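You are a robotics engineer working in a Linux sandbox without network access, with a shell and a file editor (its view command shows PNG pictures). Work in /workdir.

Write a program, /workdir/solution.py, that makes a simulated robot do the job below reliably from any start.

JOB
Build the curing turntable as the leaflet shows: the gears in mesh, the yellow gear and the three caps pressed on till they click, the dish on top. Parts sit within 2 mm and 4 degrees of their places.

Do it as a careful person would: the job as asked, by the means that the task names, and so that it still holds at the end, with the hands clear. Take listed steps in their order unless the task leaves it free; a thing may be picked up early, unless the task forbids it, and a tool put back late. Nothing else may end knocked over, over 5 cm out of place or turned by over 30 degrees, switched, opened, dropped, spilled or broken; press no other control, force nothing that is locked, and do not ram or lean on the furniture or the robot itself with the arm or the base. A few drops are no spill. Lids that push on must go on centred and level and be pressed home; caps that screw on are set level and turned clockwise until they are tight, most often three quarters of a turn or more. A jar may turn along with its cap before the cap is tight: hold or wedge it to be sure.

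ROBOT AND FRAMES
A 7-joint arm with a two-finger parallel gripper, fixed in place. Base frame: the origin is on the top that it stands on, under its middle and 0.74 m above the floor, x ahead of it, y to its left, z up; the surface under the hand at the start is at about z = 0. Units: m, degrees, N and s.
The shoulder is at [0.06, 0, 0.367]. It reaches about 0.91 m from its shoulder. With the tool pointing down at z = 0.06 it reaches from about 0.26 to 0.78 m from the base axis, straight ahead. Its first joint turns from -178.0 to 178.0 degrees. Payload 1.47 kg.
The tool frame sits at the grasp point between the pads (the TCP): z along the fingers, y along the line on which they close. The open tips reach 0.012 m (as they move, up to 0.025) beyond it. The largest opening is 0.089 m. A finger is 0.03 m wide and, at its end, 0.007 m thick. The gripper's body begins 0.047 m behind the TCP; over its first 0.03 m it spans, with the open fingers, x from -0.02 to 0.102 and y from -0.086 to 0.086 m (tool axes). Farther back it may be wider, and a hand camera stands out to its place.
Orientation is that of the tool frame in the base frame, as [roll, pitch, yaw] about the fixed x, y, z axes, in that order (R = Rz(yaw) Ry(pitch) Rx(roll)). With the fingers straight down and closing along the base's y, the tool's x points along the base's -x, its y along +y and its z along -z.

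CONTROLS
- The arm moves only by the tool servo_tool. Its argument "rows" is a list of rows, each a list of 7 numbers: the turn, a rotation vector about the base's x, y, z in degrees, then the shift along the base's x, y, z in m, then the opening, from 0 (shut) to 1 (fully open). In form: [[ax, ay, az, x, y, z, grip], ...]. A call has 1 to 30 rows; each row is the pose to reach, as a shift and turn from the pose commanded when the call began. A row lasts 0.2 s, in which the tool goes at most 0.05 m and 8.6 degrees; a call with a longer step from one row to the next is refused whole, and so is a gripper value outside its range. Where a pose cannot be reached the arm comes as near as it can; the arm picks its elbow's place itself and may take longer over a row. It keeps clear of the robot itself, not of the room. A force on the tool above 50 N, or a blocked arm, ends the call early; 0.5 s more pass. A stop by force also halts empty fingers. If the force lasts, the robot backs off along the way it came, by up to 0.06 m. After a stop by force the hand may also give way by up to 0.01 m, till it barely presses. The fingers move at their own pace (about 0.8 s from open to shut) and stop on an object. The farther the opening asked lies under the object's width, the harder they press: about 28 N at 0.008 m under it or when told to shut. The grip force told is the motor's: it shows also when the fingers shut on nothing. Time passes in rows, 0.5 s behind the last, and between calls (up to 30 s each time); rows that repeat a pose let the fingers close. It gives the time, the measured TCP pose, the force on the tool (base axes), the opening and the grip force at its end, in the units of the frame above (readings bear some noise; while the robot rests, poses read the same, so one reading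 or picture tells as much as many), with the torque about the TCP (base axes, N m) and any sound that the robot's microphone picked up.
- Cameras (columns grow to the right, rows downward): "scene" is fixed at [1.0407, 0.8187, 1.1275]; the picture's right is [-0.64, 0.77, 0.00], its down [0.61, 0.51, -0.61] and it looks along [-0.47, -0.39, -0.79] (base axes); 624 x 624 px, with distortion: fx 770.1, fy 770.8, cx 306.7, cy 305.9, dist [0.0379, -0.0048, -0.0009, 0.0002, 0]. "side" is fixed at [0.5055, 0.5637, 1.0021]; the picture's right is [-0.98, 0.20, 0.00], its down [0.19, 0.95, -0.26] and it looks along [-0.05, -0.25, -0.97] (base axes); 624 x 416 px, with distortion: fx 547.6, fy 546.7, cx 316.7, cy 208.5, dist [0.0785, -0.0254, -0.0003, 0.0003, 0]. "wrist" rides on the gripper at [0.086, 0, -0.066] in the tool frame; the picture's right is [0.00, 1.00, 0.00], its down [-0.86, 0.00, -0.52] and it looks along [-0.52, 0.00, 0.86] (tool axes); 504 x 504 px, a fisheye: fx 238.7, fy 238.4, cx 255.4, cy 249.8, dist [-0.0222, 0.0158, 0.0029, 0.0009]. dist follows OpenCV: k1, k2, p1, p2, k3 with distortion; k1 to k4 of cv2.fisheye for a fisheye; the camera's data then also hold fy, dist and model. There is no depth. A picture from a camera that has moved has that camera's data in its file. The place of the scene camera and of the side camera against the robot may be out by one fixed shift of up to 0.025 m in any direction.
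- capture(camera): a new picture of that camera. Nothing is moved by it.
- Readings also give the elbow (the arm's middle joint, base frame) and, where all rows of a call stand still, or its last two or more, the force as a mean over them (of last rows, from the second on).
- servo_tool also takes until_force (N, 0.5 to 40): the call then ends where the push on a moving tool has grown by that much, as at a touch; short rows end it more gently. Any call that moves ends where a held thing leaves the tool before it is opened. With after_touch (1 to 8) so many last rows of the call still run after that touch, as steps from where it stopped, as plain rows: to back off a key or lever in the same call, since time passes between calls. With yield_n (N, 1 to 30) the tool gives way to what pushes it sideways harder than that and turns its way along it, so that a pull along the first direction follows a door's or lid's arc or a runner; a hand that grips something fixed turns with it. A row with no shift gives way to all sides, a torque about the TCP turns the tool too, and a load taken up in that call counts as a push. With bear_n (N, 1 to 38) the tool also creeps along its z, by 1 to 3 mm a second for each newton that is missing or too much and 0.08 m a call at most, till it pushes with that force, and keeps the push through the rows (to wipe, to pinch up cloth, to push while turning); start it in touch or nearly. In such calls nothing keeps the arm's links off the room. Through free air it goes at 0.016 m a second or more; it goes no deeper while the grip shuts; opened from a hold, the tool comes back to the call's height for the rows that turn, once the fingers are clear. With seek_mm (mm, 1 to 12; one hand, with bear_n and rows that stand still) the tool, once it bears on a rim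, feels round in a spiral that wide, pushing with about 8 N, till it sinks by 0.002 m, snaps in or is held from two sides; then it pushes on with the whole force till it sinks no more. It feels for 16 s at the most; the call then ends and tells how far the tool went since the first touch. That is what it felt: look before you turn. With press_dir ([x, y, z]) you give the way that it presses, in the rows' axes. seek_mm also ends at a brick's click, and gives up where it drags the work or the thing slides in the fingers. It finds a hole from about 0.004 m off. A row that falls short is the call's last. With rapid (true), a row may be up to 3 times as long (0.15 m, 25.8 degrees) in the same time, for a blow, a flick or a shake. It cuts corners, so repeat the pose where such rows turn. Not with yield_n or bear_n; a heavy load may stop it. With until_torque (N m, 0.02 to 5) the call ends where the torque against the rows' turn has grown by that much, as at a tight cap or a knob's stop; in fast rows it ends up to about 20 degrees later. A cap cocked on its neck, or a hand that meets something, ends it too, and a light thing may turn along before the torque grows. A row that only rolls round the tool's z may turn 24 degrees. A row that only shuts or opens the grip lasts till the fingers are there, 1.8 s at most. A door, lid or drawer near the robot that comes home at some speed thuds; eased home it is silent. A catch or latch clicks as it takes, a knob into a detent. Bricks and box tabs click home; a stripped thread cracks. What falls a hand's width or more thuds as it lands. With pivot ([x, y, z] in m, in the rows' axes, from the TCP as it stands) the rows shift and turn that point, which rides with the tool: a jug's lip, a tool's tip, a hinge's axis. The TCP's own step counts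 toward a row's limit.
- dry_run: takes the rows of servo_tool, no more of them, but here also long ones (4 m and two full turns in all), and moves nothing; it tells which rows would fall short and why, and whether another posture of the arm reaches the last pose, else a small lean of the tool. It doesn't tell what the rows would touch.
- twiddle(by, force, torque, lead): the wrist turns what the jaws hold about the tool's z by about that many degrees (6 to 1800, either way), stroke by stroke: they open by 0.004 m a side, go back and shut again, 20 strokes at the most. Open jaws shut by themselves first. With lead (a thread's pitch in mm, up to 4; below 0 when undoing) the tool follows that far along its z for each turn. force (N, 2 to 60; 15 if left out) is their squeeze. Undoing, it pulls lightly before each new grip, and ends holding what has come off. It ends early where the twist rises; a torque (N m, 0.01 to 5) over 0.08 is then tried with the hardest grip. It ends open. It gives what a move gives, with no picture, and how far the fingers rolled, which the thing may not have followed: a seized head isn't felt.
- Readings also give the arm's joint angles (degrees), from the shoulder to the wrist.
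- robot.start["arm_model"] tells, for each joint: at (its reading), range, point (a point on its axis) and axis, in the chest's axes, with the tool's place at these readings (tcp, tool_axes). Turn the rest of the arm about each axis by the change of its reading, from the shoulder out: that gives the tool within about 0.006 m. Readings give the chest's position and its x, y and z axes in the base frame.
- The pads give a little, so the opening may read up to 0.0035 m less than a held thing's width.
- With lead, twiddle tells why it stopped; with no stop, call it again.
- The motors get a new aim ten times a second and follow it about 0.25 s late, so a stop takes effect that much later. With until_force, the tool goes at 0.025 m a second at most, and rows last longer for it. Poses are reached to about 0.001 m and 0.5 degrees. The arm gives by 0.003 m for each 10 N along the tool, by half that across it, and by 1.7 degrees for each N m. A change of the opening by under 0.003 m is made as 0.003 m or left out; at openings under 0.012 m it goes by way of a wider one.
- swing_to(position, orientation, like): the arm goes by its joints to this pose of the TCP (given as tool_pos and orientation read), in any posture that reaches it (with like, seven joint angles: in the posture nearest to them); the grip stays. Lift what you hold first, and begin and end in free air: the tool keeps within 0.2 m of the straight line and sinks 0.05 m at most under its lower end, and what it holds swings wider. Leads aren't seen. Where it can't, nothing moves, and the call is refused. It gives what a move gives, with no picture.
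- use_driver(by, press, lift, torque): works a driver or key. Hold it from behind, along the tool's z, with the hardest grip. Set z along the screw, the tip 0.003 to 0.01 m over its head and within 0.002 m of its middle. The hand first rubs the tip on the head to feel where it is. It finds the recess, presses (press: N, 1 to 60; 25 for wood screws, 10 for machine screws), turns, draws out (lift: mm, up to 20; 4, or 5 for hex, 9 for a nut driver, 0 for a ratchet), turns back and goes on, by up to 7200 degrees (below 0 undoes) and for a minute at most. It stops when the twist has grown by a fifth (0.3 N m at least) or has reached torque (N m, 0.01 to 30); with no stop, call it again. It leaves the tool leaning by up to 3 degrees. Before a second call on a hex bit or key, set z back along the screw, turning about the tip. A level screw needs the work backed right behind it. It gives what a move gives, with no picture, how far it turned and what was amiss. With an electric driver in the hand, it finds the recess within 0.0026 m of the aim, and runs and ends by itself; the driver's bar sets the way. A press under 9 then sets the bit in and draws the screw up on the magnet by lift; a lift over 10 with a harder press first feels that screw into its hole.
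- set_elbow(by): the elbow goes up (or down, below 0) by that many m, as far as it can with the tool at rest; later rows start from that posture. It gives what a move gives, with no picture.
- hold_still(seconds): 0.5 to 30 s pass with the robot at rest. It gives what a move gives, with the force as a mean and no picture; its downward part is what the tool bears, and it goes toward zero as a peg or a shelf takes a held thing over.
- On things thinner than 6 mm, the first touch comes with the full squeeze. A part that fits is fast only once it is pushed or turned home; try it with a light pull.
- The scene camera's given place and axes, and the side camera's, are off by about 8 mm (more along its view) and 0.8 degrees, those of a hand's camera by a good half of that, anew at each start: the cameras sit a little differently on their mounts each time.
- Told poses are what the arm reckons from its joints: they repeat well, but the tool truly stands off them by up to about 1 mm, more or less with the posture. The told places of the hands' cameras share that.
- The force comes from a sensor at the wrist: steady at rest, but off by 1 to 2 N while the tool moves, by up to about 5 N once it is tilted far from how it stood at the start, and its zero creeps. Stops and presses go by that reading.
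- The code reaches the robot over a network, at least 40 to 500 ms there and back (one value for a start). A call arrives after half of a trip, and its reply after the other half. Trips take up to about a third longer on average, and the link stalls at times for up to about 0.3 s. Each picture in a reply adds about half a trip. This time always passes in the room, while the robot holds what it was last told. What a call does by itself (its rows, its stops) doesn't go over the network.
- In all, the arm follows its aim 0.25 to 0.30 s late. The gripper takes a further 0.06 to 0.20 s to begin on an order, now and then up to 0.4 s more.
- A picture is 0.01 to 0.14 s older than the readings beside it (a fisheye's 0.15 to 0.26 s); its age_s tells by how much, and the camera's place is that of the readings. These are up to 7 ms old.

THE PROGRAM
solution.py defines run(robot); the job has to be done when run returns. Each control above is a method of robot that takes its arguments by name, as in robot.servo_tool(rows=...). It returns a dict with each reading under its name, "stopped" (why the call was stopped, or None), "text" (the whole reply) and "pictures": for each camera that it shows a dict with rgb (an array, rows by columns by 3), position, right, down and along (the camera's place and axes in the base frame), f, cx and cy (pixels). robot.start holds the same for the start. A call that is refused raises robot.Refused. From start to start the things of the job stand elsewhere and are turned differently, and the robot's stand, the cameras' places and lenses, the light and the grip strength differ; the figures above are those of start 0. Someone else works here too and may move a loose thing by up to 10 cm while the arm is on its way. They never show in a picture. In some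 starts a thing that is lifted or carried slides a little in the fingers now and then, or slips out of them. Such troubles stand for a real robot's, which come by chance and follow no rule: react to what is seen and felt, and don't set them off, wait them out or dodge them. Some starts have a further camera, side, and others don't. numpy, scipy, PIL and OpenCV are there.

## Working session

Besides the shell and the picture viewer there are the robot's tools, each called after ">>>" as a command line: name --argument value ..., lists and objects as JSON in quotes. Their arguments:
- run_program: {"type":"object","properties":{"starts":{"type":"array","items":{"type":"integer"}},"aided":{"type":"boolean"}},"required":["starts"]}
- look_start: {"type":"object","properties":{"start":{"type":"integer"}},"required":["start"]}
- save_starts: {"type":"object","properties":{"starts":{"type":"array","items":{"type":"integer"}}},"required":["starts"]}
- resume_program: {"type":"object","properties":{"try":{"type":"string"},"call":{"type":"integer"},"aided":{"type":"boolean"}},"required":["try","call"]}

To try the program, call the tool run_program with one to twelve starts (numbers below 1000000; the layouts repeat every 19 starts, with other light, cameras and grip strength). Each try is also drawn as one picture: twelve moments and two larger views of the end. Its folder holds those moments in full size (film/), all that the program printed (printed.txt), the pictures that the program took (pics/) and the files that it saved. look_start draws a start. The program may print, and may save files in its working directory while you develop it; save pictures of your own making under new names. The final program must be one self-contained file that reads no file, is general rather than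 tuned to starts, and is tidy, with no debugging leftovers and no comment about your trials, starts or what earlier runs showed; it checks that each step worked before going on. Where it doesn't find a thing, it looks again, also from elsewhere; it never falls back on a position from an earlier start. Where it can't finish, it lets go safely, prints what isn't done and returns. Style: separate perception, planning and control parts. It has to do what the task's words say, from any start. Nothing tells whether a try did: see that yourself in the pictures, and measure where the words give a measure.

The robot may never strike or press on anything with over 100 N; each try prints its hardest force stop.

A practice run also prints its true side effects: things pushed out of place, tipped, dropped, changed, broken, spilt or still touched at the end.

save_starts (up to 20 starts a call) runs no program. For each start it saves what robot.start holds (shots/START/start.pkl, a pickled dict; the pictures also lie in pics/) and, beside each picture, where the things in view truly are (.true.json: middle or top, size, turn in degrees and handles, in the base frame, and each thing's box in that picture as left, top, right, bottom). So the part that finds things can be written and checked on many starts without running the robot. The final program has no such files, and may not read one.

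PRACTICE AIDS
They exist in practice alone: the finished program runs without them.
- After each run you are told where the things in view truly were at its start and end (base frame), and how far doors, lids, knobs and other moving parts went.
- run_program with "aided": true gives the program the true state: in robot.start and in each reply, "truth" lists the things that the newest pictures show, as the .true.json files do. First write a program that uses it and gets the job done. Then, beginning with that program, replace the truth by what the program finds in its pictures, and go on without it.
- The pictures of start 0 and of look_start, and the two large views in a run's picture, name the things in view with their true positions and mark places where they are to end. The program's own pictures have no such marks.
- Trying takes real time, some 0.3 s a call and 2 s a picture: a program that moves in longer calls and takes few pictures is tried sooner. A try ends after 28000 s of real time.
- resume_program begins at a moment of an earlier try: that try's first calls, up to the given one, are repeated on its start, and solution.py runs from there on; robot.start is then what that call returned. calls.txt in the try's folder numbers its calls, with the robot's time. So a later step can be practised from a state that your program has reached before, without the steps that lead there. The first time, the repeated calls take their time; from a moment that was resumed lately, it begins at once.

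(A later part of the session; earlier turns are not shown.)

```bash
cd /workdir; ls; wc -l src/*.py; cat mk.sh; cat src/00_head.py src/10_shapes.py
```

```text
__pycache__
a1.py
a2.py
a3.py
a4.py
a5.py
a6.py
all_src
cam.py
exp1.py
exp2.py
exp3.py
exp4.py
exp5.py
explib.py
g1.py
g2.py
g3.py
geo.py
lib.py
m1.png
m2.png
m4.pkl
mk.sh
mont.py
pics
pp.py
q.pkl
q2.pkl
room.py
rp.py
runs
s.txt
shots
solution.py
src
src_v1
src_v2
start0
t1.py
t10.py
t11.py
t12.py
t13.py
t14.py
t15.py
t16.py
t17.py
t18.py
t19.py
t2.py
t3.py
t4.py
t5.py
t6.py
t7.py
t8.py
t9.py
tr.py
v1.py
v2.py
v3.py
x.txt
  122 src/00_head.py
  317 src/10_shapes.py
  205 src/20_perception.py
   67 src/22_search.py
  267 src/24_bench.py
  145 src/30_planning.py
  231 src/32_handling.py
  158 src/40_control.py
  303 src/50_job.py
   73 src/dev.py
 1888 total
#!/bin/bash
cd /workdir; cat src/[0-9]*.py src/dev.py "$@" > solution.py; python -m py_compile solution.py && python -m pyflakes solution.py 2>/dev/null | head
"""Builds the curing turntable: drive gear, idlers, caps, ring gear, dish.

Lengths are in millimetres, angles in degrees and forces in newtons; only the
class Arm speaks metres to the robot.  Poses are 4 x 4 matrices.
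"""
from collections import Counter
from contextlib import suppress
from dataclasses import dataclass, replace
from functools import cache
from itertools import product

import cv2
import numpy as np
from scipy import ndimage
from scipy.spatial.transform import Rotation

UP = np.array([0.0, 0.0, 1.0])


class Failure(Exception):
    """A step did not work."""


# =============================================================================
# Geometry
# =============================================================================

def frame(place=(0, 0, 0), turn=(0, 0, 0)):
    """The pose with this origin and this rotation vector."""
    pose = np.eye(4)
    pose[:3, :3] = Rotation.from_rotvec(np.array(turn, float), degrees=True).as_matrix()
    pose[:3, 3] = place
    return pose


def spin(angle):
    return frame(turn=(0, 0, angle))


def inv(pose):
    return np.linalg.inv(pose)


def apply(pose, points):
    return np.asarray(points) @ pose[:3, :3].T + pose[:3, 3]


def lifted(pose, height):
    return frame(height * UP) @ pose


def turn_between(a, b):
    """The rotation vector, in base axes, that takes pose a to pose b."""
    return Rotation.from_matrix(b[:3, :3] @ a[:3, :3].T).as_rotvec(degrees=True)


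def unit(vectors):
    return vectors / (np.linalg.norm(vectors, axis=-1, keepdims=True) + 1e-12)


def wrap(angle, period=360.0):
    return (angle + period / 2) % period - period / 2


def along(angle):
    """Level unit vectors that point at these angles."""
    a = np.radians(angle)
    return np.stack([np.cos(a), np.sin(a), np.zeros_like(a)], -1)


def bearing(vector):
    return np.degrees(np.arctan2(vector[..., 1], vector[..., 0]))


def yaw_of(pose):
    return float(bearing(pose[:3, 0]))


def tilt_of(pose):
    return float(np.degrees(np.arccos(np.clip(pose[2, 2], -1, 1))))


def level_gap(a, b):
    return float(np.linalg.norm(np.asarray(a)[:2] - np.asarray(b)[:2]))


def pointing(axis):
    """The least rotation that takes the z axis to this direction."""
    normal = np.cross(UP, axis)
    angle = np.degrees(np.arctan2(np.linalg.norm(normal), axis[2]))
    return frame(turn=angle * (unit(normal) if np.linalg.norm(normal) > 1e-9 else along(0.0)))


def line(start, goal, step=30.0, turn_step=7.5):
    """Poses at even steps from start to goal, without the start."""
    shift, turn = goal[:3, 3] - start[:3, 3], turn_between(start, goal)
    count = int(np.ceil(max(np.linalg.norm(shift) / step, np.linalg.norm(turn) / turn_step, 1)))
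    return [frame(start[:3, 3] + share * shift, share * turn) @ frame(-start[:3, 3]) @ start
            for share in np.arange(1, count + 1) / count]


FLIP = frame(turn=(180, 0, 0))


def tool_pose(place, heading, lean=0.0):
    """Fingers down, the camera's side towards heading, the tips leaning that way."""
    return frame(place, heading * UP) @ frame(turn=(0, -lean, 0)) @ FLIP


# The hand, in the tool frame.
FULL_OPENING = 88.7
SHOULDER = np.array([60.0, 0.0, 367.0])
NOMINAL_MOUNT = frame((86.5, 0, -66.0), (0, -31.16, 0)) @ spin(90)


def tip_reach(opening):
    """How far the finger tips reach beyond the TCP; the linkage swings them."""
    return float(np.sqrt(55.0 ** 2 - (opening / 2 - 9.0) ** 2) - 30.0)


def azimuth(place):
    return float(bearing(np.asarray(place)[:2] - SHOULDER[:2]))


# =============================================================================
# Shapes of the kit and of the hand
# =============================================================================
# A shape has its origin in the middle of its underside.  It tells which points
# are solid and lists its edges as rows of: point, tangent, outward direction,
# kind, weight.  `clear` is the support that a clear sight of it gets; let go
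# at a tilt under one of its `tipping` angles, it falls into a more upright stance.

OUTLINE, CREASE, BRIGHT, DARK = range(4)
BOARD_TOP = 8.0


def edge_rows(points, tangents, outward, kind, weight=1.0):
    rows = np.empty((len(points), 11))
    rows[:, 0:3], rows[:, 3:6], rows[:, 6:9] = points, tangents, outward
    rows[:, 9], rows[:, 10] = kind, weight
    return rows


def circle(radius, height, kind, centre=(0, 0), spacing=1.5, weight=1.0):
    angles = np.linspace(0, 360, int(2 * np.pi * radius / spacing), endpoint=False)
    out = along(angles)
    return edge_rows(radius * out + [*centre[:2], height], along(angles + 90), out, kind, weight)


def segment(a, b, kind, count, weight=1.0):
    a, b = np.array(a, float), np.array(b, float)
    shares = (np.arange(count)[:, None] + 0.5) / count
    return edge_rows(a + shares * (b - a), unit(b - a), 0, kind, weight)


def flanks(radius, low, high, eye, kind, centre=(0, 0), weight=1.0):
    """The two lines along which the eye sees a cylinder's side end."""
    offset = eye[:2] - centre[:2]
    half = np.degrees(np.arccos(min(1.0, radius / (np.linalg.norm(offset) + 1e-9))))
    feet = [radius * along(bearing(offset) + side * half) + [*centre[:2], 0] for side in (1, -1)]
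    count = max(3, int((high - low) / 2))
    return np.vstack([segment(foot + low * UP, foot + high * UP, kind, count, weight) for foot in feet])


def repeated(rows, count):
    """The edges copied round the z axis."""
    copies = []
    for angle in np.arange(count) * 360 / count:
        copy = rows.copy()
        copy[:, :9] = apply(spin(angle), rows[:, :9].reshape(-1, 3)).reshape(-1, 9)
        copies.append(copy)
    return np.vstack(copies)


def cylindrical(points):
    return np.hypot(points[..., 0], points[..., 1]), points[..., 2]


@dataclass
class Patch:
    """How a shape looks from above: a band of its colour, and a band round it that lacks it.

    Flaws narrower than `hole` cells, such as a bore, are overlooked.
    """
    height: float
    inside: tuple
    around: tuple
    cell: float
    sides: tuple = None
    yaws: tuple = (0.0,)
    hole: int = 1

    def kernels(self, yaw):
        """The bands lie at these distances from the middle, or from a rectangle with these sides."""
        size = np.hypot(*(np.array(self.sides or (0, 0)) / 2 + self.around[1])) if self.sides else self.around[1]
        steps = self.cell * np.arange(-int(size / self.cell), int(size / self.cell) + 1)
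        points = apply(spin(-yaw), np.stack([*np.meshgrid(steps, steps), np.zeros((len(steps),) * 2)], -1))[..., :2]
        distance = (np.abs(points) - np.array(self.sides) / 2).max(-1) if self.sides else np.linalg.norm(points, axis=-1)
        return [((distance >= low) & (distance <= high)).astype(np.float32) for low, high in (self.inside, self.around)]


class Gear:
    radius, height, teeth = 17.3, 18.0, 12
    patch, clear, tipping = Patch(9.0, (0, 14), (22, 28), 2.5), 0.76, (66, 94, 135)
    root, face, hub, roof = 11.9, 10.0, 8.0, 1.5
    stations, half_widths = (11.7, 14.3, 17.3), (1.5, 1.6, 0.6)

    def __init__(self, name, colour, bore):
        self.name, self.colour, self.bore = name, colour, bore

    def solid(self, points):
        r, z = cylindrical(points)
        across = np.abs(r * np.radians(wrap(bearing(points), 360 / self.teeth)))
        taper = np.minimum(1, np.minimum(z, self.face - z) / self.roof)
        tooth = (r < self.radius) & (across < taper * np.interp(r, self.stations, self.half_widths))
        return (z > 0) & (((z < self.face) & (tooth | (r < self.root))) | ((z < self.height) & (r < self.hub)))

    def edges(self, eye):
        tooth = []
        for side in (1, -1):
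            corners = np.column_stack([self.stations, side * np.array(self.half_widths), np.zeros(3)])
            for z in (self.roof, self.face - self.roof):
                tooth += [segment(a + z * UP, b + z * UP, OUTLINE, 2) for a, b in zip(corners, corners[1:])]
            tooth += [segment(c + self.roof * UP, c + (self.face - self.roof) * UP, OUTLINE, 3) for c in corners[1:]]
        return np.vstack([repeated(np.vstack(tooth), self.teeth),
                          circle(self.root, 0, OUTLINE), circle(self.root, self.face, OUTLINE),
                          circle(self.hub, self.height, BRIGHT, spacing=1.0),
                          circle(self.bore, self.height, DARK, spacing=0.7)])


class Cap:
    name, colour, radius, height, teeth = "cap", "white", 6.9, 11.0, 0
    bore, bevel = 2.9, 0.4
    patch, clear, tipping = Patch(8.0, (0, 5.1), (11, 16), 2.5, hole=3), 0.68, (36, 120)

    def solid(self, points):
        r, z = cylindrical(points)
        return (r < self.radius) & (z > 0) & (z < self.height)

    def edges(self, eye):
        return np.vstack([circle(self.radius, self.height - self.bevel, CREASE, spacing=1.0),
                          circle(self.radius, self.bevel, CREASE, spacing=1.0),
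                          flanks(self.radius, 1, self.height - 1, eye, OUTLINE)])


class Ring:
    name, colour, radius, height, teeth = "ring", "blue", 54.0, 33.0, 36
    patch, clear, tipping = Patch(25.0, (46, 54), (64, 72), 4.0), 0.45, (30,)
    inner, face, pinch = 49.0, 10.0, 14.0
    stations, half_widths = (43.0, 48.0), (0.7, 2.4)

    def solid(self, points):
        r, z = cylindrical(points)
        across = np.abs(r * np.radians(wrap(bearing(points), 360 / self.teeth)))
        tooth = (r > self.stations[0]) & (across < np.interp(r, self.stations, self.half_widths))
        band = (z < self.face) & (tooth | (r > self.stations[1]))
        return (z > 0) & (r < self.radius) & (band | ((z < self.height) & (r > self.inner)))

    def edges(self, eye):
        tooth = []
        for side in (1, -1):
            tip, foot = np.column_stack([self.stations, side * np.array(self.half_widths), np.zeros(2)])
            tooth += [segment(tip + z * UP, foot + z * UP, OUTLINE, 2) for z in (0, self.face)]
            tooth.append(segment(tip, tip + self.face * UP, OUTLINE, 2))
        return np.vstack([repeated(np.vstack(tooth), self.teeth),
                          circle(self.radius, self.height, OUTLINE, spacing=3),
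                          circle(self.inner, self.height, DARK, spacing=3),
                          circle(self.radius, 0, OUTLINE, spacing=3),
                          flanks(self.radius, 2, self.height - 2, eye, OUTLINE)])


class Dish:
    name, colour, radius, height, teeth = "dish", "white", 57.2, 23.0, 0
    patch, clear, tipping = Patch(17.0, (0, 56), (63, 72), 4.0), 0.65, (30,)
    inner, underside, floor, spigot, pinch = 54.0, 6.0, 8.8, 48.0, 11.5

    def solid(self, points):
        r, z = cylindrical(points)
        wall = (r > self.inner) & (z < self.height)
        return ((r < self.radius) & (z > self.underside) & (wall | (z < self.floor))
                | (r < self.spigot) & (z > 0) & (z < self.floor))

    def edges(self, eye):
        return np.vstack([circle(self.radius, self.height, CREASE, spacing=3),
                          circle(self.inner, self.height, DARK, spacing=3),
                          circle(self.radius, self.underside, OUTLINE, spacing=3, weight=0.5),
                          flanks(self.radius, self.underside + 2, self.height - 2, eye, OUTLINE)])


class Base:
    """The motor box.  Axle 0 is the drive shaft, axles 1 to 3 carry the idlers."""
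    name, colour, radius, height = "base", "dark", 83.5, 77.0
    patch = Patch(48.0, (-25, -4), (14, 24), 4.0, (118, 118), tuple(np.arange(0.0, 90, 6)))
    half, deck, seat, bevel = 59.0, 52.0, 53.0, 3.5
    axles = np.vstack([np.zeros(3), 30.0 * along(np.array([90.0, 210.0, 330.0]))])
    axle_radii, axle_tops, collars = (2.3, 2.9, 2.9, 2.9), (68.3, 77.0, 77.0, 77.0), (5.0, 6.0, 6.0, 6.0)

    def solid(self, points):
        z = points[..., 2]
        inside = (np.abs(points[..., :2]).max(-1) < self.half - 0.3 * self.bevel) & (z < self.deck - 0.3 * self.bevel)
        for axle, radius, top in zip(self.axles, self.axle_radii, self.axle_tops):
            inside |= (cylindrical(points - axle)[0] < radius) & (z < top)
        return inside & (z > 0)

    def edges(self, eye):
        rows = []
        core = self.half - self.bevel
        for angle in range(0, 360, 90):
            out, side = along(float(angle)), along(angle + 90.0)
            for middle, run, span, hint in (
                    (core * out + (self.deck - self.bevel) * UP, side, core - 3, out + UP),
                    (core * out + self.bevel * UP, side, core - 3, out - UP),
                    (core * (out + side) + self.deck / 2 * UP, UP, self.deck / 2 - 4, out + side)):
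                normal = unit(np.cross(run, eye - middle))
                normal *= np.sign(normal @ hint)
                if normal @ unit(hint) > 0.72:
                    middle = middle + self.bevel * normal
                    rows.append(segment(middle - span * run, middle + span * run, CREASE, int(span / 2), 0.5))
        for axle, radius, top, collar in zip(self.axles, self.axle_radii, self.axle_tops, self.collars):
            rows.append(circle(collar, self.seat, BRIGHT, axle, spacing=1.2))
            rows.append(flanks(radius, self.seat + 3, top - 2, eye, CREASE, axle, weight=0.4))
        return np.vstack(rows)


class Board:
    """The sheet that the kit is laid out on."""
    name, colour, radius, height = "board", "grey", 311.0, BOARD_TOP
    half = np.array([280.0, 135.0])
    corners = np.column_stack([half * [(1, 1), (-1, 1), (-1, -1), (1, -1)], np.full(4, BOARD_TOP)])
    patch = Patch(BOARD_TOP, (-25, -3), (3, 21), 6.0, (560, 270), tuple(np.arange(0.0, 180, 3)))

    def solid(self, points):
        return np.all(np.abs(points[..., :2]) < self.half, axis=-1) & (points[..., 2] > 0) & (points[..., 2] < self.height)

    def edges(self, eye):
        return np.vstack([segment(a, b, CREASE, 40) for a, b in zip(self.corners, np.roll(self.corners, 1, 0))])


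BOARD, BASE, RING, DISH, CAP = Board(), Base(), Ring(), Dish(), Cap()
DRIVE, IDLER = Gear("drive gear", "yellow", 2.65), Gear("idler", "orange", 3.2)


class Part:
    """A shape at a pose.  A part that has a carrier moves along with it.

    Fitting shifts and turns it in its pivot frame: at its middle, unless another is given.
    """

    def __init__(self, shape, pose, carrier=None, pivot=None):
        self.shape, self.carrier = shape, carrier
        self.pose = pose
        self.pivot = frame(shape.height / 2 * UP) if pivot is None else inv(pose) @ pivot

    @property
    def pose(self):
        return self.local if self.carrier is None else self.carrier.pose @ self.local

    @pose.setter
    def pose(self, pose):
        self.local = pose if self.carrier is None else inv(self.carrier.pose) @ pose

    @property
    def middle(self):
        return apply(self.pose, self.shape.height / 2 * UP)

    @property
    def points(self):
        return apply(self.pose, skin(self.shape))


@cache
def skin(shape):
    """Points all over a shape's surface."""
    cell = float(np.clip(shape.radius / 16, 0.7, 3.0))
    steps = cell * np.arange(-int(shape.radius / cell) - 1, int(shape.radius / cell) + 2)
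    heights = np.linspace(0.01, shape.height - 0.01, int(shape.height / cell) + 1)
    grid = np.stack(np.meshgrid(steps, steps, heights), -1)
    solid = shape.solid(grid)
    return grid[solid & ~ndimage.binary_erosion(solid)]


@dataclass(frozen=True)
class Slot:
    """A place in the turntable: the shape that goes there, its axle and its height on the base.

    A part that stops less than `leeway` above that height has found its way in.
    """
    shape: object
    axle: int
    height: float
    leeway: float
    clicks: bool = False

    def pose(self, base):
        return base.pose @ frame(BASE.axles[self.axle] + self.height * UP)


STEPS = (Slot(DRIVE, 0, 53.0, 5.0, clicks=True),
         *(Slot(IDLER, axle, 53.0, 4.0) for axle in (1, 2, 3)),
         *(Slot(CAP, axle, 71.0, 3.2, clicks=True) for axle in (1, 2, 3)),
         Slot(RING, 0, 52.0, 4.5),
         Slot(DISH, 0, 79.0, 3.2))


@dataclass(eq=False)
class Hold:
    """A part between the fingers: its pose in the tool frame, and the fingers' opening on it and off it.

    From a ready hold the part can be built in; `lay` is the tilt at which it was found.
    """
    shape: object
    pose: np.ndarray
    width: float
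    opening: float
    ready: bool = True
    lay: float = 0.0

    def pivot(self, tool):
        """The frame between the finger tips."""
        return tool @ frame((tip_reach(self.width) - 3) * UP)


@cache
def hand_boxes(opening):
    """Boxes (low corner, high corner) that enclose the hand, in the tool frame."""
    tip, face = tip_reach(opening), opening / 2
    boxes = [((-22, -face - 44, -80), (104, face + 44, -47)), ((-45, -60, -260), (104, 60, -80))]
    for half_x, inside, outside, low, high in ((15.2, 0, 7.2, -20, 0), (15.5, 0, 12, -38, -20),
                                               (17, 0, 25, -50, -38), (19, -6, 43, -72, -50)):
        for side in (1, -1):
            y = sorted([side * (face + inside), side * (face + outside)])
            boxes.append(((-half_x, y[0], tip + low), (half_x, y[1], tip + high)))
    return np.array(boxes, float)


def hand_points(opening, spacing):
    """Points all through the lower part of the hand, in the tool frame."""
    return np.vstack([list(product(*(np.linspace(low, high, int((high - low) / spacing) + 2) for low, high in box.T)))
                      for box in np.maximum(hand_boxes(opening), -150)])
```

```bash
cd /workdir; cat src/20_perception.py src/22_search.py
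```

```text
# =============================================================================
# Perception: cameras and model fitting
# =============================================================================

def told_camera(picture):
    pose = frame(np.array(picture["position"]) * 1000)
    axes = np.column_stack([picture["right"], picture["down"], picture["along"]])
    pose[:3, :3] = Rotation.from_matrix(axes).as_matrix()
    return pose


class Mount:
    """Where the wrist camera truly sits in the tool frame."""

    def __init__(self):
        self.pose = NOMINAL_MOUNT.copy()


class View:
    """A picture of the wrist camera, with the tool's pose and the fingers' opening at the time."""

    def __init__(self, picture, mount, opening):
        self.rgb = np.asarray(picture["rgb"], np.float32)
        self.lens = picture
        self.mount, self.opening = mount, opening
        self.tool = told_camera(picture) @ inv(NOMINAL_MOUNT)

    @property
    def camera(self):
        return self.tool @ self.mount.pose

    @property
    def eye(self):
        return self.camera[:3, 3]

    def project(self, points):
        """Where the points show in the fisheye picture."""
        x, y, z = np.moveaxis(apply(inv(self.camera), points), -1, 0)
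        r = np.hypot(x, y) + 1e-9
        angle = np.arctan2(r, z)
        gain = angle * np.polyval([*self.lens["dist"][3::-1], 1], angle ** 2) / r
        return np.stack([self.lens["cx"] + self.lens["f"] * gain * x, self.lens["cy"] + self.lens["fy"] * gain * y], -1)

    def sample(self, pixels, image=None, method=cv2.INTER_LINEAR):
        """Colours at a two-dimensional array of pixel places."""
        return cv2.remap(self.rgb if image is None else image, pixels.astype(np.float32), None, method,
                         borderMode=cv2.BORDER_REPLICATE)

    def sees(self, points, margin=6):
        """Which points lie in the picture and are not behind the hand."""
        pixels = self.project(points)
        size = np.array(self.rgb.shape[1::-1])
        seen = np.all((pixels > margin) & (pixels < size - margin), axis=-1)
        seen &= np.linalg.norm(pixels - size / 2, axis=-1) < 0.54 * size[0] - margin
        fingers = hand_boxes(self.opening)[2:] + [[-0.5, -0.5, 0], [0.5, 0.5, 0.5]]
        for box in [*fingers, ((-30, -62, -90), (34, 62, -46))]:
            seen[seen] = ~behind(self.tool, box, points[seen], self.eye)
        return seen

    def depths(self, parts):
        """For each pixel, how far the nearest of these parts is; they are taken a little too large."""
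        depths = np.full(self.rgb.shape[:2], 1e4, np.float32)
        for part in parts:
            points = part.points
            columns, rows = np.clip(self.project(points).round().astype(int), 0, np.array(depths.shape[::-1]) - 1).T
            np.minimum.at(depths, (rows, columns), np.linalg.norm(points - self.eye, axis=1))
        return cv2.erode(depths, cv2.getStructuringElement(cv2.MORPH_ELLIPSE, (5, 5)))


def behind(pose, box, points, eye):
    """Which points a box (low corner, high corner, in the pose's axes) hides from the eye."""
    to_local = inv(pose)
    eye = apply(to_local, eye)
    slopes = 1 / (apply(to_local, points) - eye + 1e-9)
    a, b = (box[0] - eye) * slopes, (box[1] - eye) * slopes
    enter, leave = np.minimum(a, b).max(-1), np.maximum(a, b).min(-1)
    return (enter < leave) & (enter < 1) & (leave > 0)


def blocked(part, points, eye, beyond=False, step=0.6):
    """Which sight lines from the eye to the points (or on beyond them) meet the part."""
    to_local = inv(part.pose)
    points, eye = apply(to_local, points), apply(to_local, eye)
    shape = part.shape
    rays = unit(points - eye)
    size = np.hypot(shape.radius, shape.height / 2)
    offset = shape.height / 2 * UP - eye
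    nearest = rays @ offset
    chord = np.sqrt(np.maximum(size ** 2 - offset @ offset + nearest ** 2, 0))
    end = nearest + chord
    if not beyond:
        end = np.minimum(end, np.linalg.norm(points - eye, axis=1) - 0.4)
    near = (chord > 0) & (end > nearest - chord)
    hit = np.zeros(len(points), bool)
    if near.any():
        depths = end[near, None] - np.arange(0, (end - nearest + chord)[near].max(), step)
        hit[near] = shape.solid((eye + depths[..., None] * rays[near, None]).astype(np.float32)).any(1)
    return hit


def visible_edges(part, view, others):
    """The part's edges that this view shows, in the part's own frame."""
    eye = view.eye
    rows = part.shape.edges(apply(inv(part.pose), eye))
    rows = rows[view.sees(apply(part.pose, rows[:, :3]))]
    points = apply(part.pose, rows[:, :3])
    across = np.cross(rows[:, 3:6] @ part.pose[:3, :3].T, unit(points - eye))
    keep = np.linalg.norm(across, axis=1) > 0.3
    across = unit(across)
    tested = np.isin(rows[:, 9], (OUTLINE, BRIGHT))
    sides = [[blocked(part, (points + gap * side * across)[tested], eye, beyond=True) for side in (1, -1)]
             for gap in (0.35, 0.9)]
    free = np.zeros(len(rows), bool)
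    free[tested] = (sides[0][0] != sides[0][1]) & (sides[1][0] == sides[0][0]) & (sides[1][1] == sides[0][1])
    rows[free, 9] = OUTLINE
    outline = rows[:, 9] == OUTLINE
    keep &= free | ~outline
    nudged = points + 0.5 * unit(eye - points)
    keep[~outline] &= ~(blocked(part, (nudged + 0.15 * across)[~outline], eye)
                        & blocked(part, (nudged - 0.15 * across)[~outline], eye))
    for other in others:
        if other is not part:
            for side in (1, -1):
                keep[keep] = ~blocked(other, (points + 0.6 * side * across)[keep], eye, step=1.2)
    return rows[keep]


def find_edges(view, part, rows, window):
    """Search across each edge.  Gives the pixels found, their normals and their contrast."""
    points = apply(part.pose, rows[:, :3])
    pixels = view.project(points)
    tangents = unit(view.project(apply(part.pose, rows[:, :3] + 0.1 * rows[:, 3:6])) - pixels)
    normals = tangents[:, ::-1] * [1, -1]
    outward = view.project(apply(part.pose, rows[:, :3] + 0.1 * rows[:, 6:9])) - pixels
    normals *= np.where((outward * normals).sum(1) < 0, -1, 1)[:, None]
    offsets = np.arange(-window - 1.5, window + 1.51, 0.25)
    lines = pixels[:, None] + offsets[:, None] * normals[:, None]
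    profile = sum(view.sample(lines + shift * tangents[:, None], method=cv2.INTER_CUBIC)
                  for shift in (-0.6, 0, 0.6)) / 3
    slope = 4 * ndimage.gaussian_filter1d(profile, 2.0, axis=1, order=1)
    kind = rows[:, 9:10]
    contrast = np.where(kind == BRIGHT, -slope.mean(-1),
                        np.where(kind == DARK, slope.mean(-1), np.sqrt((slope ** 2).mean(-1))))
    peak = (contrast[:, 1:-1] >= contrast[:, :-2]) & (contrast[:, 1:-1] > contrast[:, 2:])
    peak &= np.abs(offsets[1:-1]) <= window + 0.01
    merit = np.where(peak, np.sqrt(np.maximum(contrast[:, 1:-1], 0)), 0) * np.exp(-0.5 * (offsets[1:-1] / window) ** 2)
    index, best = np.arange(len(rows)), merit.argmax(1)
    before, top, after = (contrast[index, best + k] for k in range(3))
    fine = np.clip(0.5 * (before - after) / np.minimum(before - 2 * top + after, -1e-6), -1, 1)
    found = pixels + (offsets[best + 1] + 0.25 * fine)[:, None] * normals
    shade = np.clip(130 / (profile[index, best + 1].mean(-1) + 10), 1, 3)
    return found, normals, np.where(merit[index, best] > 0, shade * top, 0)


def fit(views, free, others=(), windows=(4, 2.5, 1.5, 1.5), mount_slack=None):
    """Move parts until their edges lie on those in the views.

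    free maps each part to the shifts and turns (six standard deviations, in its
    pivot frame) that it may make; the others only hide edges.  With
    mount_slack the camera's mount is fitted as well.  Gives the support: the
    share of the free parts' edges that the views bear out.
    """
    parts = list(free)
    scene = parts + [other for other in others if other not in free]
    slack = np.concatenate([np.array(free[part], float) for part in parts] + [mount_slack or np.zeros(6)])
    prior = 1 / np.maximum(slack, 1e-5) ** 2
    total = np.zeros(len(slack))
    for round_, window in enumerate(windows):
        if round_ % 2 == 0:
            edges = [(view, part, visible_edges(part, view, scene)) for view in views for part in parts]
        matches = [(view, part, rows, *find_edges(view, part, rows, window)) for view, part, rows in edges if len(rows)]
        for _ in range(3):
            normal_matrix, gradient = np.diag(prior), -prior * total
            borne_out, expected = 0.0, 10.0
            for view, part, rows, found, normals, contrast in matches:
                jacobian, miss = edge_equations(view, part, parts, apply(part.pose, rows[:, :3]), found, normals)
                sure = rows[:, 10] * np.clip((contrast - 1.5) / 5, 0, 1)
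                weight = sure / (1 + (miss / max(0.4, window / 3)) ** 2) / 0.8 ** 2
                normal_matrix += jacobian.T @ (weight[:, None] * jacobian)
                gradient += jacobian.T @ (weight * miss)
                borne_out += (sure * (np.abs(miss) < 0.8)).sum()
                expected += rows[:, 10].sum()
            change = np.linalg.solve(normal_matrix, gradient)
            total += change
            for part, share in zip(parts, change.reshape(-1, 6)):
                part.pose = part.pose @ part.pivot @ frame(share[:3], share[3:]) @ inv(part.pivot)
            if mount_slack:
                views[0].mount.pose = views[0].mount.pose @ frame(change[-6:-3], change[-3:])
    return float(borne_out / expected)


def edge_equations(view, part, parts, points, found, normals):
    """How far each edge misses, and how that changes with the poses of the parts and of the mount."""
    pixels = view.project(points)
    slope = np.stack([((view.project(points + 0.01 * axis) - pixels) * normals).sum(1) / 0.01 for axis in np.eye(3)], 1)

    def effect(pivot):
        own = slope @ pivot[:3, :3]
        return np.hstack([own, np.radians(np.cross(apply(inv(pivot), points), own))])

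    columns = [effect(mover.pose @ mover.pivot) if mover in (part, part.carrier) else np.zeros((len(points), 6))
               for mover in parts]
    return np.hstack([*columns, -effect(view.camera)]), ((found - pixels) * normals).sum(1)


# =============================================================================
# Perception: searching the bench
# =============================================================================

def likeness(rgb, colour):
    """How much each pixel looks like the colour."""
    red, green, blue = np.moveaxis(np.log(rgb + 10), -1, 0)
    if colour == "yellow":
        return np.clip((2 * green - blue - red - 0.25) / 0.35, 0, 1)
    if colour == "orange":
        return np.clip((red - green - 0.33) / 0.2, 0, 1)
    if colour == "blue":
        return np.clip((blue - red - 0.3) / 0.25, 0, 1)
    if colour == "grey":
        return np.clip((blue - red) / 0.3, -1, 0.3)
    if colour == "white":
        return -np.log(300 * np.exp(-np.minimum(red, blue)) - 1) / 1.4      # the camera squeezes the highlights
    return -(np.maximum(red, blue) + np.abs(red - blue)) / 0.9


def search(views, shape, centre, reach, levels, screens=(), limit=6):
    """Places where the views agree that a patch of the shape's colour and outline lies.

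    The views are laid flat on a plane through the part, for each level that it
    might stand on; what the screens hide is left out.  Gives (score, Part) pairs, the best first.
    """
    cell = shape.patch.cell
    steps = np.arange(-reach, reach + cell, cell)
    grid = np.stack([*np.meshgrid(centre[0] + steps, centre[1] + steps), np.zeros((len(steps),) * 2)], -1)
    depths = [view.depths(screens) for view in views]
    scores, poses = [], []
    for level in levels:
        plane = grid + (level + shape.patch.height) * UP
        plans = []
        for view, depth in zip(views, depths):
            pixels = view.project(plane)
            seen = view.sees(plane) & (np.linalg.norm(plane - view.eye, axis=-1) < view.sample(pixels, depth, cv2.INTER_NEAREST))
            plan = view.sample(pixels, likeness(view.rgb, shape.colour))
            plan = np.maximum(plan, np.median(plan[seen]) if seen.any() else 0)
            plans.append((ndimage.grey_closing(plan, shape.patch.hole), seen.astype(np.float32)))
        for yaw in shape.patch.yaws:
            inside, around = shape.patch.kernels(yaw)
            each = np.sort([patch_score(plan, seen, inside, around) for plan, seen in plans], axis=0)
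            count = np.isfinite(each).sum(0)
            middle = [np.take_along_axis(each, index[None], 0)[0] for index in ((count - 1) // 2, count // 2)]
            scores.append(np.where(count >= 2, 0.7 * middle[0] + 0.3 * middle[1], 0))
            poses.append(frame(level * UP, yaw * UP))
    best, which = np.max(scores, axis=0), np.argmax(scores, axis=0)
    found = []
    while len(found) < limit and best.max() > 0.15:
        index = np.unravel_index(best.argmax(), best.shape)
        found.append((float(best[index]), Part(shape, frame(grid[index]) @ poses[which[index]])))
        best[np.linalg.norm(grid - grid[index], axis=-1) < max(1.4 * shape.radius, 21)] = 0
    return found


def patch_score(plan, seen, inside, around):
    """By how much a patch stands out from all that is round it; infinite where it is out of sight."""
    def mean(values, kernel):
        return cv2.filter2D(values, -1, kernel / kernel.sum(), borderType=cv2.BORDER_CONSTANT)

    share_in, share_around = mean(seen, inside), mean(seen, around)
    level, square = (mean(seen * plan ** power, around) / np.maximum(share_around, 0.1) for power in (1, 2))
    score = mean(seen * plan, inside) / np.maximum(share_in, 0.1) - level - np.sqrt(np.maximum(square - level ** 2, 0))
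    return np.where((share_in > 0.75) & (share_around > 0.6), score, np.inf)
```

```bash
cd /workdir; cat src/24_bench.py src/30_planning.py
```

```text
# =============================================================================
# Perception: what lies where
# =============================================================================

WIDE = (14, 10, 7, 5, 4, 3, 2, 1.5, 1.5)
MEDIUM = (6, 4, 3, 2, 1.5, 1.5)
LEAST_SCORE = 0.35
DECK_TOP = BOARD_TOP + BASE.deck


def phases(shape):
    """Turns to start from, one of which brings the teeth near to their true places."""
    return np.array([0, 120, -120]) / shape.teeth if shape.teeth else [0.0]


def stances(shape):
    """The ways in which a loose part may lie, the likeliest first: lists of (turn, slack, handicap)."""
    flat, loose = [4, 4, 4, 0, 0, 10], [4, 4, 4, 15, 15, 10]
    if shape is CAP:
        leans = [(0, 360, flat, 0.0), (90, 30, [4, 4, 4, 0, 15, 0], 0.0), (40, 60, loose, 0.1)]
    elif isinstance(shape, Gear):
        leans = [(0, 360, loose, 0.0), (24, 60, loose, 0.0), (180, 360, loose, 0.03),
                 (139, 45, loose, 0.03), (90, 30, loose, 0.03), (50, 45, loose, 0.03)]
    else:
        leans = [(0, 360, loose, 0.0), (14, 60, loose, 0.0), (30, 45, loose, 0.0), (48, 45, loose, 0.03)]
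    for tilt, spacing, slack, handicap in leans:
        yield [(spin(way) @ frame(turn=(tilt, 0, 0)), slack, handicap) for way in range(0, 360, spacing)]


def best_fit(views, shape, trials, others=(), pivot=None, windows=MEDIUM):
    """Fit a part from several starts, given as (pose, slack, handicap).  Gives the best: support, part."""
    results = []
    for pose, slack, handicap in trials:
        part = Part(shape, pose, pivot=pivot)
        results.append((fit(views, {part: slack}, others, windows) - handicap, part))
    return max(results, key=lambda result: result[0])


def phased(shape, pose, slack, handicap=0.0):
    """Starts for best_fit with the teeth in all their phases."""
    return [(pose @ spin(phase), slack, handicap + 0.02 * bool(phase)) for phase in phases(shape)]


def find_in_hand(view, hold, others):
    """The held part as the view shows it, also if it has slid or turned in the fingers: support, part.

    One view hardly tells a small part's distance, so it is taken to slide along the fingers rather than across.
    """
    shape, pivot = hold.shape, hold.pivot(view.tool)
    firm = [2, 1, 3, 2, 3, 3] if shape in (RING, DISH) else [0.1, 0.4, 2, 0.5, 1, 1.5]
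    loose = [*firm[:4], 6, firm[5]]
    starts = phased if shape is RING else lambda _, *start: [start]
    support, part = best_fit([view], shape, starts(shape, view.tool @ hold.pose, firm, 0.0), others, pivot)
    slides = [(pivot @ frame(drop * UP, (0, tilt, 0)) @ inv(pivot) @ part.pose, loose, 0.0)
              for drop, tilt in product((0, 5), range(-30, 31, 12))]
    slid = best_fit([view], shape, slides, others, pivot, WIDE[2:])[1]
    better, slid = best_fit([view], shape, starts(shape, slid.pose, loose, 0.08), others, pivot)
    moved = tilt_of(inv(part.pose) @ slid.pose) > 6 or np.linalg.norm(part.middle - slid.middle) > 2.5
    return (better, slid) if moved and better > support else (support, part)


def bore_up(views, cap, others):
    """Whether the cap's open end is its fitted top; None if the views show neither end."""
    votes = []
    for view, (height, side) in product(views, ((CAP.height, 1), (0.0, -1))):
        middle = apply(cap.pose, height * UP)
        if side * cap.pose[:3, 2] @ unit(view.eye - middle) > 0.45:
            rings = [radius * along(np.arange(0.0, 360, 30)) + height * UP for radius in (1.0, (CAP.bore + CAP.radius) / 2)]
            points = apply(cap.pose, np.array(rings))
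            if view.sees(points).all() and not any(blocked(other, middle[None], view.eye)[0] for other in others):
                centre, rim = np.median(view.sample(view.project(points)).mean(-1), axis=1)
                votes.append((centre < 0.78 * rim) == (side > 0))
    return bool(np.mean(votes) > 0.5) if votes else None


class Bench:
    """The board, the base, the parts built into it and the parts still loose."""

    def __init__(self):
        self.board = self.base = None
        self.built = {}
        self.loose = []
        self.ruled_out = []
        self.handled = set()

    @property
    def parts(self):
        return [self.base, *self.built.values(), *self.loose]

    @property
    def top(self):
        return max(part.points[:, 2].max() for part in self.parts)

    def besides(self, part):
        return [other for other in self.parts if other is not part]

    def off_board(self, points):
        """How far outside the board's outline the points lie; negative inside."""
        return (np.abs(apply(inv(self.board.pose), points)[..., :2]) - BOARD.half).max(-1)

    def off_base(self, points):
        return np.abs(apply(inv(self.base.pose), points)[..., :2]).max(-1) - BASE.half

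    def ground(self, points):
        return np.where(self.off_board(points) < 0, BOARD_TOP, 0.0)

    def strays(self):
        """The loose parts that lie on the base or lean on it, the highest first."""
        parts = [part for part in self.loose if self.off_base(part.points).min() < 3
                 and part.middle[2] > BOARD_TOP + part.shape.height / 2 + 10]
        return sorted(parts, key=lambda part: -part.middle[2])

    # ---- The board and the base ----

    def find_board(self, views, centre):
        found = search(views, BOARD, centre, 550, [0.0])
        if found and found[0][0] > LEAST_SCORE:
            self.board = found[0][1]
        return self.board is not None

    def track_board(self, views):
        fit(views, {self.board: [8, 8, 0, 0, 0, 2]}, [self.base], (10, 7, 5, 3, 2, 2))

    def spot_base(self, views):
        """Rough places for the base on the board, the likeliest first."""
        found = search(views, BASE, self.board.middle, 330, [BOARD_TOP])
        return [part for _, part in found if self.off_board(part.middle) < 0]

    def calibrate(self, views, centre):
        """Find the base and the camera's mount together, from close views all round the base."""
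        mount, results = views[0].mount, []
        for _, rough in search(views, BASE, centre, 200, [BOARD_TOP], limit=1):
            for quarter in range(4):
                mount.pose = NOMINAL_MOUNT.copy()
                base = Part(BASE, rough.pose @ spin(90 * quarter))
                fit(views, {base: [10, 10, 0, 0, 0, 10]}, (), (22, 18, 14, 14, 10, 10, 7, 7), [5, 5, 5, 0, 0, 0])
                support = fit(views, {base: [3, 3, 0, 0, 0, 3]}, (), WIDE[2:], [4, 4, 4, 0.6, 0.6, 0.6])
                results.append((support, base, mount.pose))
        support, base, pose = max(results, key=lambda result: result[0], default=(0, None, None))
        mount.pose = pose if support > 0.62 else NOMINAL_MOUNT.copy()
        self.base = base if support > 0.62 else None
        return self.base is not None

    def track_base(self, views, held=(), starts=()):
        """Bring the base and what is built into it up to date, also trying it at these further poses.

        Tells whether it was seen well; if not, all stays as it was.
        """
        known = {part: part.local for part in (self.base, *self.built.values())}
        free = {part: [0.1, 0.1, 0.1, 0.1, 0.1, 0.3 if held else 2] for slot, part in self.built.items()
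                if slot.shape not in (RING, DISH)}
        hiding = [*self.parts, *held]
        best = (0.5, known)
        for start in (None, *starts):
            if start is not None:
                self.base.pose = start
                fit(views, {self.base: [10, 10, 0, 0, 0, 10]}, hiding, (18, 14, 10, 7))
            support = fit(views, {self.base: [3, 3, 0, 0, 0, 3], **free}, hiding, MEDIUM)
            best = max(best, (support, {part: part.local for part in known}), key=lambda result: result[0])
            for part, local in known.items():
                part.local = local
        for part, local in best[1].items():
            part.local = local
        return best[1] is not known

    def track_ring(self, views, held):
        """Bring the base up to date by the ring on it, for when little else of it shows.  Tells whether that was seen."""
        ring = self.built[STEPS[-2]]
        support, seen = best_fit(views, RING, [(ring.pose, [2, 2, 0, 0, 0, 0], 0.0)], [*self.besides(ring), *held])
        if support > 0.8 * RING.clear:
            self.base.pose = frame(seen.middle - ring.middle) @ self.base.pose
        return support > 0.8 * RING.clear

    def refind_base(self, views):
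        """Look for the base all over the board, after it has been moved."""
        starts = [rough.pose @ spin(90 * quarter) for rough in self.spot_base(views)[:2] for quarter in range(4)]
        return self.track_base(views, starts=starts)

    def covered(self, part):
        return any(other.middle[2] > part.middle[2] + 8 and level_gap(other.middle, part.middle) < other.shape.radius - 3
                   for other in self.besides(part) if other.shape is not RING)

    def seated(self, views, slot, tolerance=2.5):
        """Whether a built part is seen to sit in its slot; if so, its pose is brought up to date."""
        part, seat = self.built[slot], slot.pose(self.base)
        slack = [3, 3, 4, 4, 4, 3] if slot.shape in (RING, DISH) else [0.3, 0.3, 4, 0.5, 0.5, 3]
        start = seat @ spin(yaw_of(part.local))
        support, seen = best_fit(views, slot.shape, phased(slot.shape, start, slack), self.besides(part))
        offset = seen.middle - apply(seat, slot.shape.height / 2 * UP)
        if (support < 0.7 * slot.shape.clear or abs(offset[2]) > slot.leeway or np.hypot(*offset[:2]) > tolerance
                or tilt_of(seen.pose) > 3):
            return False
        part.pose = frame(seat[:3, 3] + offset * [1, 1, 0], yaw_of(seen.pose) * UP)
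        return True

    # ---- Loose parts ----

    def find_loose(self, views):
        """Find all parts that are not built in yet.  Tells whether none is missing."""
        self.loose, complete = [], True
        for shape in (RING, DISH, DRIVE, IDLER, CAP):
            wanted = sum(slot.shape is shape and slot not in self.built for slot in STEPS)
            for part in self.candidates(views, shape)[:wanted] if wanted else ():
                if shape in (RING, DISH):
                    fit(views, {part: [5, 5, 0, 0, 0, 0]}, self.parts, (4, 3, 2))
                self.loose.append(part)
                wanted -= 1
            complete &= not wanted
        return complete

    def candidates(self, views, shape):
        """Likely places of loose parts of this shape, the best first.

        They lie on the bench or on the board; one that the hand has had may also lie on the base.
        """
        found = [(score, part) for level, side in ((0.0, 1), (BOARD_TOP, -1))
                 for score, part in search(views, shape, self.board.middle, 480, [level], self.parts)
                 if self.off_base(part.middle) > 0 and side * self.off_board(part.middle) > -5]
        if shape in self.handled:
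            big = shape in (RING, DISH)
            levels = np.arange(20.0, 100, 12) if big else DECK_TOP + np.array([0.0, 10, 19])
            found += [(score + 0.1 * big, part) for score, part
                      in search(views, shape, self.base.middle, 2 * BASE.half + shape.radius, levels, self.parts)
                      if self.off_base(part.middle) < (shape.radius if big else 3)]
        parts = []
        for score, part in sorted(found, key=lambda pair: -pair[0]):
            taken = [other for other in (*parts, *self.built.values(), *self.ruled_out) if other.shape is shape]
            taken += [other for other in self.loose if other.shape.colour == shape.colour]
            if score > LEAST_SCORE and all(level_gap(other.middle, part.middle) > other.shape.radius + 3 for other in taken):
                parts.append(part)
        return parts

    def examine(self, views, part):
        """Find a loose part's exact pose in close views.  Gives the support, as a share of a clear sight's."""
        shape, others = part.shape, self.besides(part)
        levels = np.unique(np.maximum(part.middle[2] - shape.height / 2 + np.array([-8, 0, 8]), 0))
        near = [rough for _, rough in search(views, shape, part.middle, shape.radius + 45, levels, others)
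                if level_gap(rough.middle, part.middle) < 20]
        best = (0.0, None)
        for rough, turns in product(near[:1], stances(shape)):
            trials = [trial for turn, slack, handicap in turns for trial in phased(
                shape, frame(rough.middle) @ turn @ frame(-shape.height / 2 * UP), slack, handicap)]
            windows = WIDE if shape in (RING, DISH) else MEDIUM
            best = max(best, best_fit(views, shape, trials, others, windows=windows), key=lambda result: result[0])
            if best[0] > shape.clear:
                break
        if best[0] > 0.65 * shape.clear:
            part.pose = best[1].pose
            self.settle(views, part)
        return best[0] / shape.clear

    def settle(self, views, part):
        """A part that stands nearly level, and nearly on the bench, the board or the base, does so exactly."""
        foot = part.pose[2, 3]
        level = min((0.0, BOARD_TOP, DECK_TOP), key=lambda height: abs(height - foot))
        if tilt_of(part.pose) < (20 if part.shape is CAP else 4) and abs(level - foot) < 3:
            part.pose = frame((*part.middle[:2], level), yaw_of(part.pose) * UP)
            fit(views, {part: [2, 2, 0, 0, 0, 3]}, self.besides(part), (2.5, 1.5))

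    def orient(self, views, cap):
        """Turn a fitted cap over if its bore shows at the other end.  Tells whether an end was seen."""
        wrong = bore_up(views, cap, self.besides(cap))
        if wrong:
            cap.pose = cap.pose @ frame(CAP.height * UP) @ FLIP
        return wrong is not None


# =============================================================================
# Planning: poses of the arm
# =============================================================================

TRAVEL_HEIGHT = 145.0
LOOKOUT_HEIGHT = 370.0
FLANGE = 246.7
STAND = np.array([(-150, -150, 0), (150, 240, 105)])


def posture(pose):
    """Rough elbow-up joint angles for a tool pose, and the reach left over."""
    upper, fore = 297.7, 351.2
    axis = pose[:3, 2]
    flange = pose[:3, 3] - FLANGE * axis
    turn = azimuth(flange)
    inward = -unit(along(turn) - axis * (axis @ along(turn)))
    wrist = flange + 76.0 * inward - SHOULDER
    out, up = wrist @ along(turn), wrist[2]
    span = min(np.hypot(out, up), upper + fore - 1)
    first = np.arctan2(out, up) - np.arccos(np.clip((upper ** 2 + span ** 2 - fore ** 2) / (2 * upper * span), -1, 1))
    second = np.arctan2(out - upper * np.sin(first), up - upper * np.cos(first))
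    shoulder = np.degrees(first) - 10.2
    elbow = np.degrees(second) % 360 + 12.75 - shoulder
    lean = np.degrees(np.arctan2(axis @ along(turn), -axis[2]))
    roll = np.degrees(np.arctan2(np.cross(-inward, pose[:3, 0]) @ axis, -inward @ pose[:3, 0]))
    return [turn, shoulder, 0, elbow, 0, 180 - shoulder - elbow - lean, roll], upper + fore - np.hypot(out, up)


def swivel(pose):
    """How far the elbow has to lean out sideways to keep the tool in the arm's plane."""
    normal = unit(np.cross(apply(pose, -FLANGE * UP) - SHOULDER, pose[:3, 2]))
    return float(np.degrees(np.arcsin(abs(normal[2]))))


def within_reach(place, near, far):
    """The nearest place whose level distance from the shoulder is in this range."""
    radius = np.clip(level_gap(place, SHOULDER), near, far)
    return SHOULDER * [1, 1, 0] + radius * along(azimuth(place)) + place[2] * UP


def heading_of(tool):
    """The heading of the upright tool pose that is nearest to this one."""
    return yaw_of(inv(pointing(-tool[:3, 2])) @ tool)


def roll_of(tool):
    """The heading, counted from the arm's direction."""
    return wrap(heading_of(tool) - azimuth(tool[:3, 3]))


def upright(tool, height):
    """A pose with the fingers straight down, above the given one or as near as the arm comes."""
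    return tool_pose(within_reach(np.r_[tool[:2, 3], height], 215, 660), heading_of(tool))


def viewpoint(place, height, turn=0.0, back=0.0, lean=0.0, near=230, far=630):
    """A tool pose from which the wrist camera looks at a place; turn counts from the arm's direction."""
    heading = azimuth(place) + turn
    return tool_pose(within_reach(np.r_[place[:2], height] - back * along(heading), near, far), heading, lean)


def close_viewpoints(place, height, turns):
    lean = float(np.clip((level_gap(place, SHOULDER) - 660) / 8, 0, 15))
    return [viewpoint(place, height, turn / (1 + lean / 10), 25, lean, far=660) for turn in turns]


def end_viewpoint(cap, height):
    """From here the camera looks at one end of a cap that lies on its side."""
    turn = wrap(bearing(cap.pose[:3, 2]) - azimuth(cap.middle), 180)
    return viewpoint(cap.middle, height, turn, -60, far=660)


def base_viewpoints(place):
    return [viewpoint(place, TRAVEL_HEIGHT, turn, back)
            for turn, back in ((-110, 25), (-50, -30), (0, 25), (50, -30), (110, 25))]


def board_viewpoints(board, aside=0.0):
    places = apply(board.pose, [(x, aside, 0) for x in (-255, -85, 85, 255)])
    return [viewpoint(place, 280, back=20, lean=np.interp(level_gap(place, SHOULDER), (450, 650), (0, 12)),
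                      near=335, far=590) for place in places]


def clearance(tool, opening, points):
    """The least distance between the hand and the points; negative where they meet."""
    local, boxes = apply(inv(tool), points), hand_boxes(opening)[:, :, None]
    return float(np.maximum(boxes[:, 0] - local, local - boxes[:, 1]).max(-1).min(initial=100))


@cache
def hand_corners(opening):
    return np.array([corner for box in hand_boxes(opening) for corner in product(*box.T)])


def over_stand(points):
    return np.all((points[..., :2] > STAND[0, :2]) & (points[..., :2] < STAND[1, :2]), axis=-1)


class Surroundings:
    """Rates poses of the hand by how well the arm reaches them and how much room they leave."""

    def __init__(self, bench, ignored=None):
        self.bench = bench
        self.points = np.vstack([part.points for part in bench.besides(ignored)])
        self.places = np.array([part.middle[:2] for part in bench.parts])
        corners = apply(bench.board.pose, BOARD.corners)
        self.rim = np.vstack([np.linspace(a, b, 280) for a, b in zip(corners, np.roll(corners, 1, 0))])

    def overhang(self, corners):
        """How far the hand sticks out into unknown space: away from the board and the parts, and low."""
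        known = np.minimum(self.bench.off_board(corners),
                           np.linalg.norm(corners[..., None, :2] - self.places, axis=-1).min(-1))
        return np.maximum(known - 30 - 0.6 * np.maximum(corners[..., 2] - 130, 0), 0).max(-1)

    def cost(self, tool, opening, above=-np.inf):
        """Infinite where the hand can't go.  Things lower than `above` are known to be clear of it."""
        corners = apply(tool, hand_corners(opening))
        if (corners[:, 2] - np.where(over_stand(corners), STAND[1, 2], self.bench.ground(corners))).min() < 1:
            return np.inf
        if swivel(tool) > 10 or level_gap(apply(tool, -FLANGE * UP), SHOULDER) < 205:
            return np.inf
        joints, spare = posture(tool)
        if spare < 10 or joints[5] < -72 or abs(joints[6]) > 140:
            return np.inf
        near = self.points[(np.linalg.norm(self.points - tool[:3, 3], axis=1) < 230) & (self.points[:, 2] > above)]
        room = clearance(tool, opening, near)
        if room < 1.5 or clearance(tool, opening, self.rim) < 1:
            return np.inf
        return (6 / room + 0.02 * self.overhang(corners) + 0.2 * abs(joints[6] / 140) + 0.6 * (joints[6] / 140) ** 6
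                + 0.02 * max(35 - spare, 0) + 0.02 * max(-55 - joints[5], 0) + 0.05 * swivel(tool))


def cheapest(options, rate):
    """The best of (own cost, option) pairs, where rate(option) adds a further, dearer-to-find cost."""
    best, least = None, np.inf
    for own, option in sorted(options, key=lambda pair: pair[0]):
        if own >= least:
            break
        total = own + rate(option)
        if total < least:
            best, least = option, total
    return best
```

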